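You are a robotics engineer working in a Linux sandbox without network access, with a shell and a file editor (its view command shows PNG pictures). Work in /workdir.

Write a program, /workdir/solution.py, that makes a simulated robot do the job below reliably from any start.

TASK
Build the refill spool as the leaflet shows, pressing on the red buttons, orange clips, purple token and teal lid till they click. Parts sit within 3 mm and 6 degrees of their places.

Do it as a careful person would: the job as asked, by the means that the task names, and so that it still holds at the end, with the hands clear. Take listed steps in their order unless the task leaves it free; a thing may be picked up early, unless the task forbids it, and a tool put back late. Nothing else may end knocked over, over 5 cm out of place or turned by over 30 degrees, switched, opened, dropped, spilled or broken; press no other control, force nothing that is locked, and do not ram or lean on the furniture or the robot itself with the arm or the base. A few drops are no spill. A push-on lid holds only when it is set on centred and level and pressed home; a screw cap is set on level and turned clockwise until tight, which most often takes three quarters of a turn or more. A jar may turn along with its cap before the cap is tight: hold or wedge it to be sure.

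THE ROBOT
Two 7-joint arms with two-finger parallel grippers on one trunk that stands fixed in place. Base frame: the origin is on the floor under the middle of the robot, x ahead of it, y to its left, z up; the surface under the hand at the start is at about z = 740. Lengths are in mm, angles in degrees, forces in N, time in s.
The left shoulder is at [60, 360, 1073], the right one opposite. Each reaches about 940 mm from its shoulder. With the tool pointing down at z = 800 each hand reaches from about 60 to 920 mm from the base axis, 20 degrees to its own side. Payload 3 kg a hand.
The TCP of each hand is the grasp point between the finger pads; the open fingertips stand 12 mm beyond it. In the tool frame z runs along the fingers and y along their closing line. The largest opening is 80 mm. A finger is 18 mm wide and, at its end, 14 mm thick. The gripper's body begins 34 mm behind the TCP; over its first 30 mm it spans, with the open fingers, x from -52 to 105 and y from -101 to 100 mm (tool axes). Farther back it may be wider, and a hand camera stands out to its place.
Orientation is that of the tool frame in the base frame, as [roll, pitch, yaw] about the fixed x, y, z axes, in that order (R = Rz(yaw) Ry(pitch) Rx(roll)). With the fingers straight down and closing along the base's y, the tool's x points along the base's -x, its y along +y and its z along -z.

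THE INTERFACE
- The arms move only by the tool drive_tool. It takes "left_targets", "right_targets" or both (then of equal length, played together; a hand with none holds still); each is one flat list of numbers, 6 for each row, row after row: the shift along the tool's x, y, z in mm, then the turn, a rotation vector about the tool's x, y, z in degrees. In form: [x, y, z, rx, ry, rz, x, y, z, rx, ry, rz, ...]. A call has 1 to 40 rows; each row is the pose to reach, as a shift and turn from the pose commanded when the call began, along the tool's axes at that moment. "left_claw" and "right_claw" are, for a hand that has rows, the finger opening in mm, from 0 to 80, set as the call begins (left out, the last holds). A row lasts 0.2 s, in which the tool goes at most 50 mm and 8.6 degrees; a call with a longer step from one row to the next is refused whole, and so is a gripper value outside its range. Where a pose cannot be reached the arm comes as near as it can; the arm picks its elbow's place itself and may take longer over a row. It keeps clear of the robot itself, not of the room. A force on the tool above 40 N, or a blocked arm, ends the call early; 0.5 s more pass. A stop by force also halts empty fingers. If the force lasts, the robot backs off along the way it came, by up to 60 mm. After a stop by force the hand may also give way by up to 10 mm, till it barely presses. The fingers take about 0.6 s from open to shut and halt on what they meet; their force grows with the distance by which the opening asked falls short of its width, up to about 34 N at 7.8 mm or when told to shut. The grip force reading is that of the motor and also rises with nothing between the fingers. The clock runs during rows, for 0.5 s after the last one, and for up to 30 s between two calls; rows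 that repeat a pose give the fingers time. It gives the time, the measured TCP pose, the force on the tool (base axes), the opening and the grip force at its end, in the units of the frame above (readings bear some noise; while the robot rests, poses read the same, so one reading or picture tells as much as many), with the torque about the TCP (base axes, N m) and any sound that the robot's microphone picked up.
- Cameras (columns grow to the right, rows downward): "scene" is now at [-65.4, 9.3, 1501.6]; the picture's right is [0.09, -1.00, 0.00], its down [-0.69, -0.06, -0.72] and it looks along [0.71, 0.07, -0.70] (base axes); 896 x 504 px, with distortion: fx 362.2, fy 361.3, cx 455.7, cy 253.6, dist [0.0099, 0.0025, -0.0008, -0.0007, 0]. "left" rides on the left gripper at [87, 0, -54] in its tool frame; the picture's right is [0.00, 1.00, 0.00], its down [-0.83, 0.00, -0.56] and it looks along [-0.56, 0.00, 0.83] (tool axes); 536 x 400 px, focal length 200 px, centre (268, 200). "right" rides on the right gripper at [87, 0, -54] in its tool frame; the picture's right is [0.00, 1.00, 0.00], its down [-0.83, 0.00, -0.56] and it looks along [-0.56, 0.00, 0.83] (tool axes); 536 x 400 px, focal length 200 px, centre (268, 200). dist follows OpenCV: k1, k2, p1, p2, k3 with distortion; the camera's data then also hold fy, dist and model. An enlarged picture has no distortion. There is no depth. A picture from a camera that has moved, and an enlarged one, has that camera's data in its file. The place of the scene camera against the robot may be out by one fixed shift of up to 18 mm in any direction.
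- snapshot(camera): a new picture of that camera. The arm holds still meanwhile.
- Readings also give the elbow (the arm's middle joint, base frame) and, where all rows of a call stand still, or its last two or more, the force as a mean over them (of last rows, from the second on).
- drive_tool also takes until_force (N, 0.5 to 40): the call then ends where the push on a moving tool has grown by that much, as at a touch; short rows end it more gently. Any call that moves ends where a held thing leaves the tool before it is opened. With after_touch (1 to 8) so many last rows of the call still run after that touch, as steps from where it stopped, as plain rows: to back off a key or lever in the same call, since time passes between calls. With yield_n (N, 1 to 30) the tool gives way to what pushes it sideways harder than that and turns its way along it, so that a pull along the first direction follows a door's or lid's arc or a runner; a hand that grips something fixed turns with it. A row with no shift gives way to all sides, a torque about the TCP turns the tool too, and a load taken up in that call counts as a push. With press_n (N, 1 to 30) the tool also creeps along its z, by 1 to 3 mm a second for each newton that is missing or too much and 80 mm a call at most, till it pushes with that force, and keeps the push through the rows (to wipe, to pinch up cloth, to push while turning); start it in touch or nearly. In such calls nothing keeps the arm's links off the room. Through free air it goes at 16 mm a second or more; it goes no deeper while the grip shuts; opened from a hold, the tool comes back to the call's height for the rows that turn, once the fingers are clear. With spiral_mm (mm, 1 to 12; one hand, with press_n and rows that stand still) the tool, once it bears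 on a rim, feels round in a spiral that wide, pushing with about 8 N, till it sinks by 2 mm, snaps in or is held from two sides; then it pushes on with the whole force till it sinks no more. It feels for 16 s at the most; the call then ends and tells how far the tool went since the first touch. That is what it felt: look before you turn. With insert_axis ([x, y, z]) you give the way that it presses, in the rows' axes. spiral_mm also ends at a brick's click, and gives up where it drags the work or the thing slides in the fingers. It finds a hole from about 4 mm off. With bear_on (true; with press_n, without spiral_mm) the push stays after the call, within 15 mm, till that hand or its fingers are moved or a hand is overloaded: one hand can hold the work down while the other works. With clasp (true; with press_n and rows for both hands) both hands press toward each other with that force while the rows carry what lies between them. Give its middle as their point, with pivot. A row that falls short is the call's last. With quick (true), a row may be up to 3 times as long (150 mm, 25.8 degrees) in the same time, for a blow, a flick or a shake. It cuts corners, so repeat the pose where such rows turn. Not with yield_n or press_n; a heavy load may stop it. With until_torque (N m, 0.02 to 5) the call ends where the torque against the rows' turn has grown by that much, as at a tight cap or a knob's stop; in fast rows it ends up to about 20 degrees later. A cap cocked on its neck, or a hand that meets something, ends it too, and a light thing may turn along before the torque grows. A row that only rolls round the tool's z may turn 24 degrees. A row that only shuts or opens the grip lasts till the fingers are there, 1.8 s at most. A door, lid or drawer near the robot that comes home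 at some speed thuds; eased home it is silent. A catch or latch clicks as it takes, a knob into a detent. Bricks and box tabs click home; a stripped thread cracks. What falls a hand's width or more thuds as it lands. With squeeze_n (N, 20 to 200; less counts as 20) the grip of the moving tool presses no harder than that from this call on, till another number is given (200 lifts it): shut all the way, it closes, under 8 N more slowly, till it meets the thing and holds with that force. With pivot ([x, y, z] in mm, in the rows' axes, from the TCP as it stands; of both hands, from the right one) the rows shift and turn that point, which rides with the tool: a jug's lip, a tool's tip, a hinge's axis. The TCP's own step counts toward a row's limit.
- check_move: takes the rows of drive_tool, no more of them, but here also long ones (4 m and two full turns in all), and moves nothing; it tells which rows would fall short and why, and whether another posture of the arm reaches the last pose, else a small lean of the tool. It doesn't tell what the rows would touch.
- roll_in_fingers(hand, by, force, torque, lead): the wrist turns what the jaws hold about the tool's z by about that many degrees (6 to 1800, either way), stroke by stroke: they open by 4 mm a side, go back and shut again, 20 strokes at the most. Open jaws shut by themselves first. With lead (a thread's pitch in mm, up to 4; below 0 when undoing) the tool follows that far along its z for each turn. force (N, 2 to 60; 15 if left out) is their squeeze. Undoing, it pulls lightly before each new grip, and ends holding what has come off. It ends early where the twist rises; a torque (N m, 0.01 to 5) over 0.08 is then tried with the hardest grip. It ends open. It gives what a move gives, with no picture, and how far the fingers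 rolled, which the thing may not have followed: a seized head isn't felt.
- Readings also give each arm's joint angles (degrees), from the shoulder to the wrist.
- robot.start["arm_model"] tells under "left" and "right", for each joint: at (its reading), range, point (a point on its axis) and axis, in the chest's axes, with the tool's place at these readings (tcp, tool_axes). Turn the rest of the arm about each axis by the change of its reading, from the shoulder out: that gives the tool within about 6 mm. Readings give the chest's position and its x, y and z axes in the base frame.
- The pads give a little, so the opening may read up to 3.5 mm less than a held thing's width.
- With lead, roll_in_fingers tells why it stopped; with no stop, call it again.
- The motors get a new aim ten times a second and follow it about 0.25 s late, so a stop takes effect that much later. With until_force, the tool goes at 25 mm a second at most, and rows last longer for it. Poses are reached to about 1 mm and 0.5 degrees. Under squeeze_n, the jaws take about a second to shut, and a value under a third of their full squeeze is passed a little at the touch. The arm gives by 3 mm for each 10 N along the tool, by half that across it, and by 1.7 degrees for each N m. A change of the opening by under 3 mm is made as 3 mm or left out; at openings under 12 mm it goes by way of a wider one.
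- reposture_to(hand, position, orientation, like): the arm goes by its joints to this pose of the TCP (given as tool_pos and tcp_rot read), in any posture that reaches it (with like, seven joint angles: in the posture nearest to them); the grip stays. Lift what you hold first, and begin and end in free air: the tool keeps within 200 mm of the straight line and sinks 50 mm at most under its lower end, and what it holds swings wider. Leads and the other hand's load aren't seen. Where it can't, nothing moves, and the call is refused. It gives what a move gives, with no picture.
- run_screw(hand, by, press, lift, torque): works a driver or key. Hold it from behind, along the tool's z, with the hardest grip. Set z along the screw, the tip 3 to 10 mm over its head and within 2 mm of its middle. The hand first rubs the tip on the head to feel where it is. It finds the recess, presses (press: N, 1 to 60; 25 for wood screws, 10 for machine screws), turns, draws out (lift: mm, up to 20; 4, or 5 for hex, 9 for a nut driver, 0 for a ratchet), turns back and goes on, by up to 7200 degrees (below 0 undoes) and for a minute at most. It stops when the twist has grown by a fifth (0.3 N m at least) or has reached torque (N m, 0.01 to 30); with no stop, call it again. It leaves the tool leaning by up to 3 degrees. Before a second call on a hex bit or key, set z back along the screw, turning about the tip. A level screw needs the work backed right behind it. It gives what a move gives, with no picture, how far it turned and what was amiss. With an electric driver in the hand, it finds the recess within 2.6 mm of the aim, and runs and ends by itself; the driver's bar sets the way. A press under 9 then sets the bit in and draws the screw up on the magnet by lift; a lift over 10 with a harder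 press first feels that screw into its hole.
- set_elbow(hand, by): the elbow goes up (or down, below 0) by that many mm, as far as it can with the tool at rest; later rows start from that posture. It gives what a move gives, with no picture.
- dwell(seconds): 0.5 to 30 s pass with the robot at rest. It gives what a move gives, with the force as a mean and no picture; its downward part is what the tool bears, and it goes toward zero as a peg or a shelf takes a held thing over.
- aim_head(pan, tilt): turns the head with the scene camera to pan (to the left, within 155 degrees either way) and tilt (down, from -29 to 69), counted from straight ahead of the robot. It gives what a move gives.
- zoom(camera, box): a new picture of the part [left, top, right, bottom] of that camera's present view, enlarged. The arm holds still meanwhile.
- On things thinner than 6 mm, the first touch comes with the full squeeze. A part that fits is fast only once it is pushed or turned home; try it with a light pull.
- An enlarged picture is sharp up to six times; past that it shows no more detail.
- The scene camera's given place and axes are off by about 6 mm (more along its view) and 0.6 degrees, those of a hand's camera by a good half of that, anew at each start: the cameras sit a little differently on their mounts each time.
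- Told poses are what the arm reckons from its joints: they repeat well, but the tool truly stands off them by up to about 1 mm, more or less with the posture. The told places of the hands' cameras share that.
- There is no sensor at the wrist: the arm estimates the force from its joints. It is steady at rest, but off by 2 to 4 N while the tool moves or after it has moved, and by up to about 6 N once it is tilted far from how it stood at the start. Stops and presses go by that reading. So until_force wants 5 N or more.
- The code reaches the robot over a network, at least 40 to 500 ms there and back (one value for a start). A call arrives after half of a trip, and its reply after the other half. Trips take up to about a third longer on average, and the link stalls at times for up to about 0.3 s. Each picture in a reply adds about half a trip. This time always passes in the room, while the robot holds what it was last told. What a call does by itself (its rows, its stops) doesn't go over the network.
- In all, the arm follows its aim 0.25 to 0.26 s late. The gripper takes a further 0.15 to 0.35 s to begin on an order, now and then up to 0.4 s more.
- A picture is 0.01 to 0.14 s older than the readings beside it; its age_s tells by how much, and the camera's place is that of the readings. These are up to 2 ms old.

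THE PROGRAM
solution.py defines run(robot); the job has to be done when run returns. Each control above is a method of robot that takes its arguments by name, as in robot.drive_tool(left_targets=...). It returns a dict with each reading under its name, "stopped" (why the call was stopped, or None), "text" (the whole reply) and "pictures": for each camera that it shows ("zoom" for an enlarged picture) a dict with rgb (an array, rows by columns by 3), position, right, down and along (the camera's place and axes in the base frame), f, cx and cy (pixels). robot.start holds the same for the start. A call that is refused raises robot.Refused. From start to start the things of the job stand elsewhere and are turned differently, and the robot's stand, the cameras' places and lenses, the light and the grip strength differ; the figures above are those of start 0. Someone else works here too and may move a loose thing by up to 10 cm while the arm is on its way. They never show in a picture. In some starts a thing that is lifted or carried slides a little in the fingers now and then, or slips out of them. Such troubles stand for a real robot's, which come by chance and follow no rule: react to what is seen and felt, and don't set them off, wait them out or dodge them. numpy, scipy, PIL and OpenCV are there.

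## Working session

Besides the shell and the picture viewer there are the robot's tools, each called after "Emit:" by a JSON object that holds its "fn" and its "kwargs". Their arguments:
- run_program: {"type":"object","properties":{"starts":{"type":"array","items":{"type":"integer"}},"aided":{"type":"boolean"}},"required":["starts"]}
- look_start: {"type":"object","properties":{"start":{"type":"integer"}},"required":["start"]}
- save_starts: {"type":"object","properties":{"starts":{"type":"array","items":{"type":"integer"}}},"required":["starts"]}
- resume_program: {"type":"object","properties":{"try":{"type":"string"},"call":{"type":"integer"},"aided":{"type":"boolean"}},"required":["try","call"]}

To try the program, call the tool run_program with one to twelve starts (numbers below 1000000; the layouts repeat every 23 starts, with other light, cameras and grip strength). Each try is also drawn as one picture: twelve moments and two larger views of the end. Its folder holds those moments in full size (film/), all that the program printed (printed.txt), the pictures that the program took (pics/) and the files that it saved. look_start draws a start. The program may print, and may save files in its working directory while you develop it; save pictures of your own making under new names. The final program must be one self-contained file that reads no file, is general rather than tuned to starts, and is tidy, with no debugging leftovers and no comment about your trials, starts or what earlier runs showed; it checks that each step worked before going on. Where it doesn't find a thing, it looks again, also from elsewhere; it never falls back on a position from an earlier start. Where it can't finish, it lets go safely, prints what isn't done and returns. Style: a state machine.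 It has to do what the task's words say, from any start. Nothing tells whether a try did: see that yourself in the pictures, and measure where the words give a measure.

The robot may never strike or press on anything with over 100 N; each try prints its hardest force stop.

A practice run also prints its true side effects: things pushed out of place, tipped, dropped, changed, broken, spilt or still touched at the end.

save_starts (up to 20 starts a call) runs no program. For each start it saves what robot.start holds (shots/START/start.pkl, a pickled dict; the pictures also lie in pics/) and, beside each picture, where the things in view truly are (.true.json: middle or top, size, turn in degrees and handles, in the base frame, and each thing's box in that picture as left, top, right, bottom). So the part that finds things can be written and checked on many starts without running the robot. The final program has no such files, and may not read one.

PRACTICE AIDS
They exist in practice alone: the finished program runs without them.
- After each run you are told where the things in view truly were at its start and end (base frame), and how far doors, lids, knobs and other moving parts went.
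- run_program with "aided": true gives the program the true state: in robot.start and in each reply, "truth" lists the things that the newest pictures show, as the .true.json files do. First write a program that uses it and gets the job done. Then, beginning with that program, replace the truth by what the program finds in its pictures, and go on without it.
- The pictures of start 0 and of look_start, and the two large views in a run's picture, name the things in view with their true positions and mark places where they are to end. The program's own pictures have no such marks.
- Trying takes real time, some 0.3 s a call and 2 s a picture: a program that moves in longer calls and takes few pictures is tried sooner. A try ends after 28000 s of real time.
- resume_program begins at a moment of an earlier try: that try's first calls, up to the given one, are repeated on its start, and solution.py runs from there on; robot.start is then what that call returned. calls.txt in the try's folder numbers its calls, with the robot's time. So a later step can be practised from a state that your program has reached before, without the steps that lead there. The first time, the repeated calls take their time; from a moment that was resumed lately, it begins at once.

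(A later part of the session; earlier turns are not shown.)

View /tmp/ends.png

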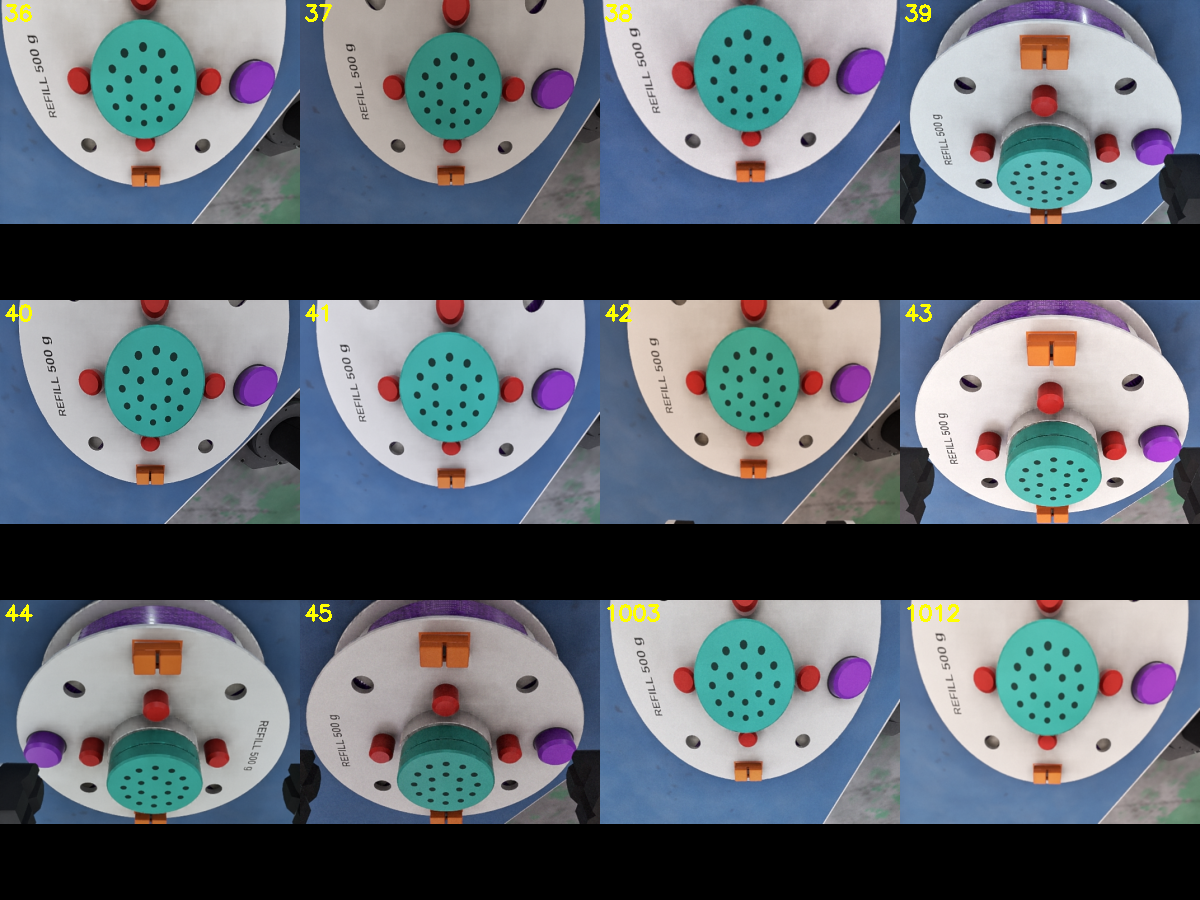

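View /tmp/a.png

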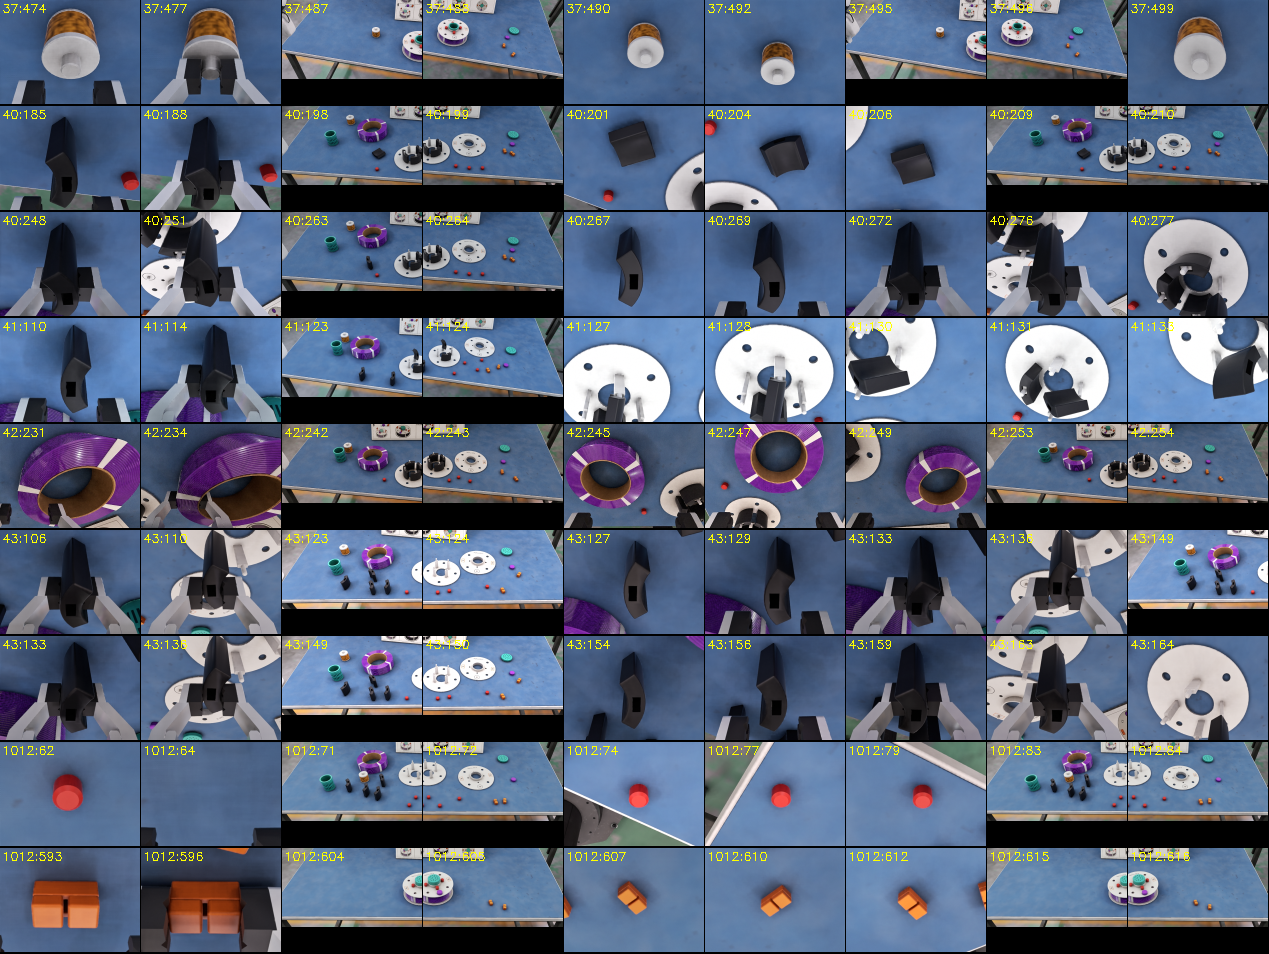

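View /tmp/b.png

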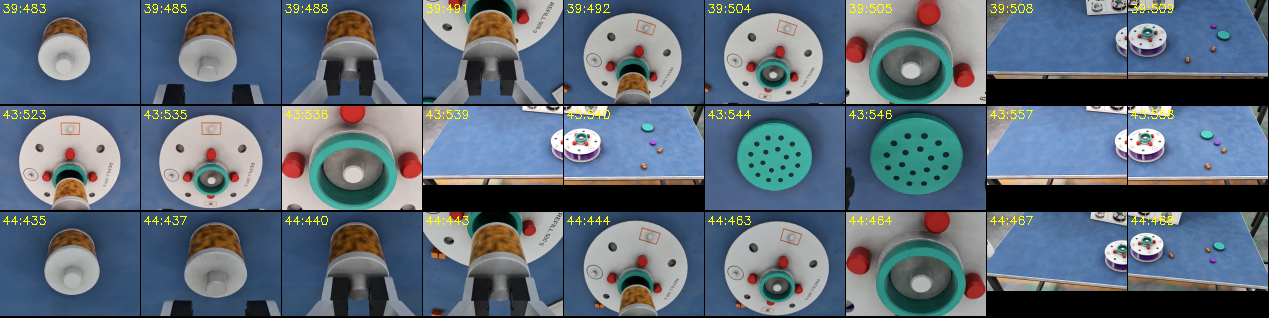

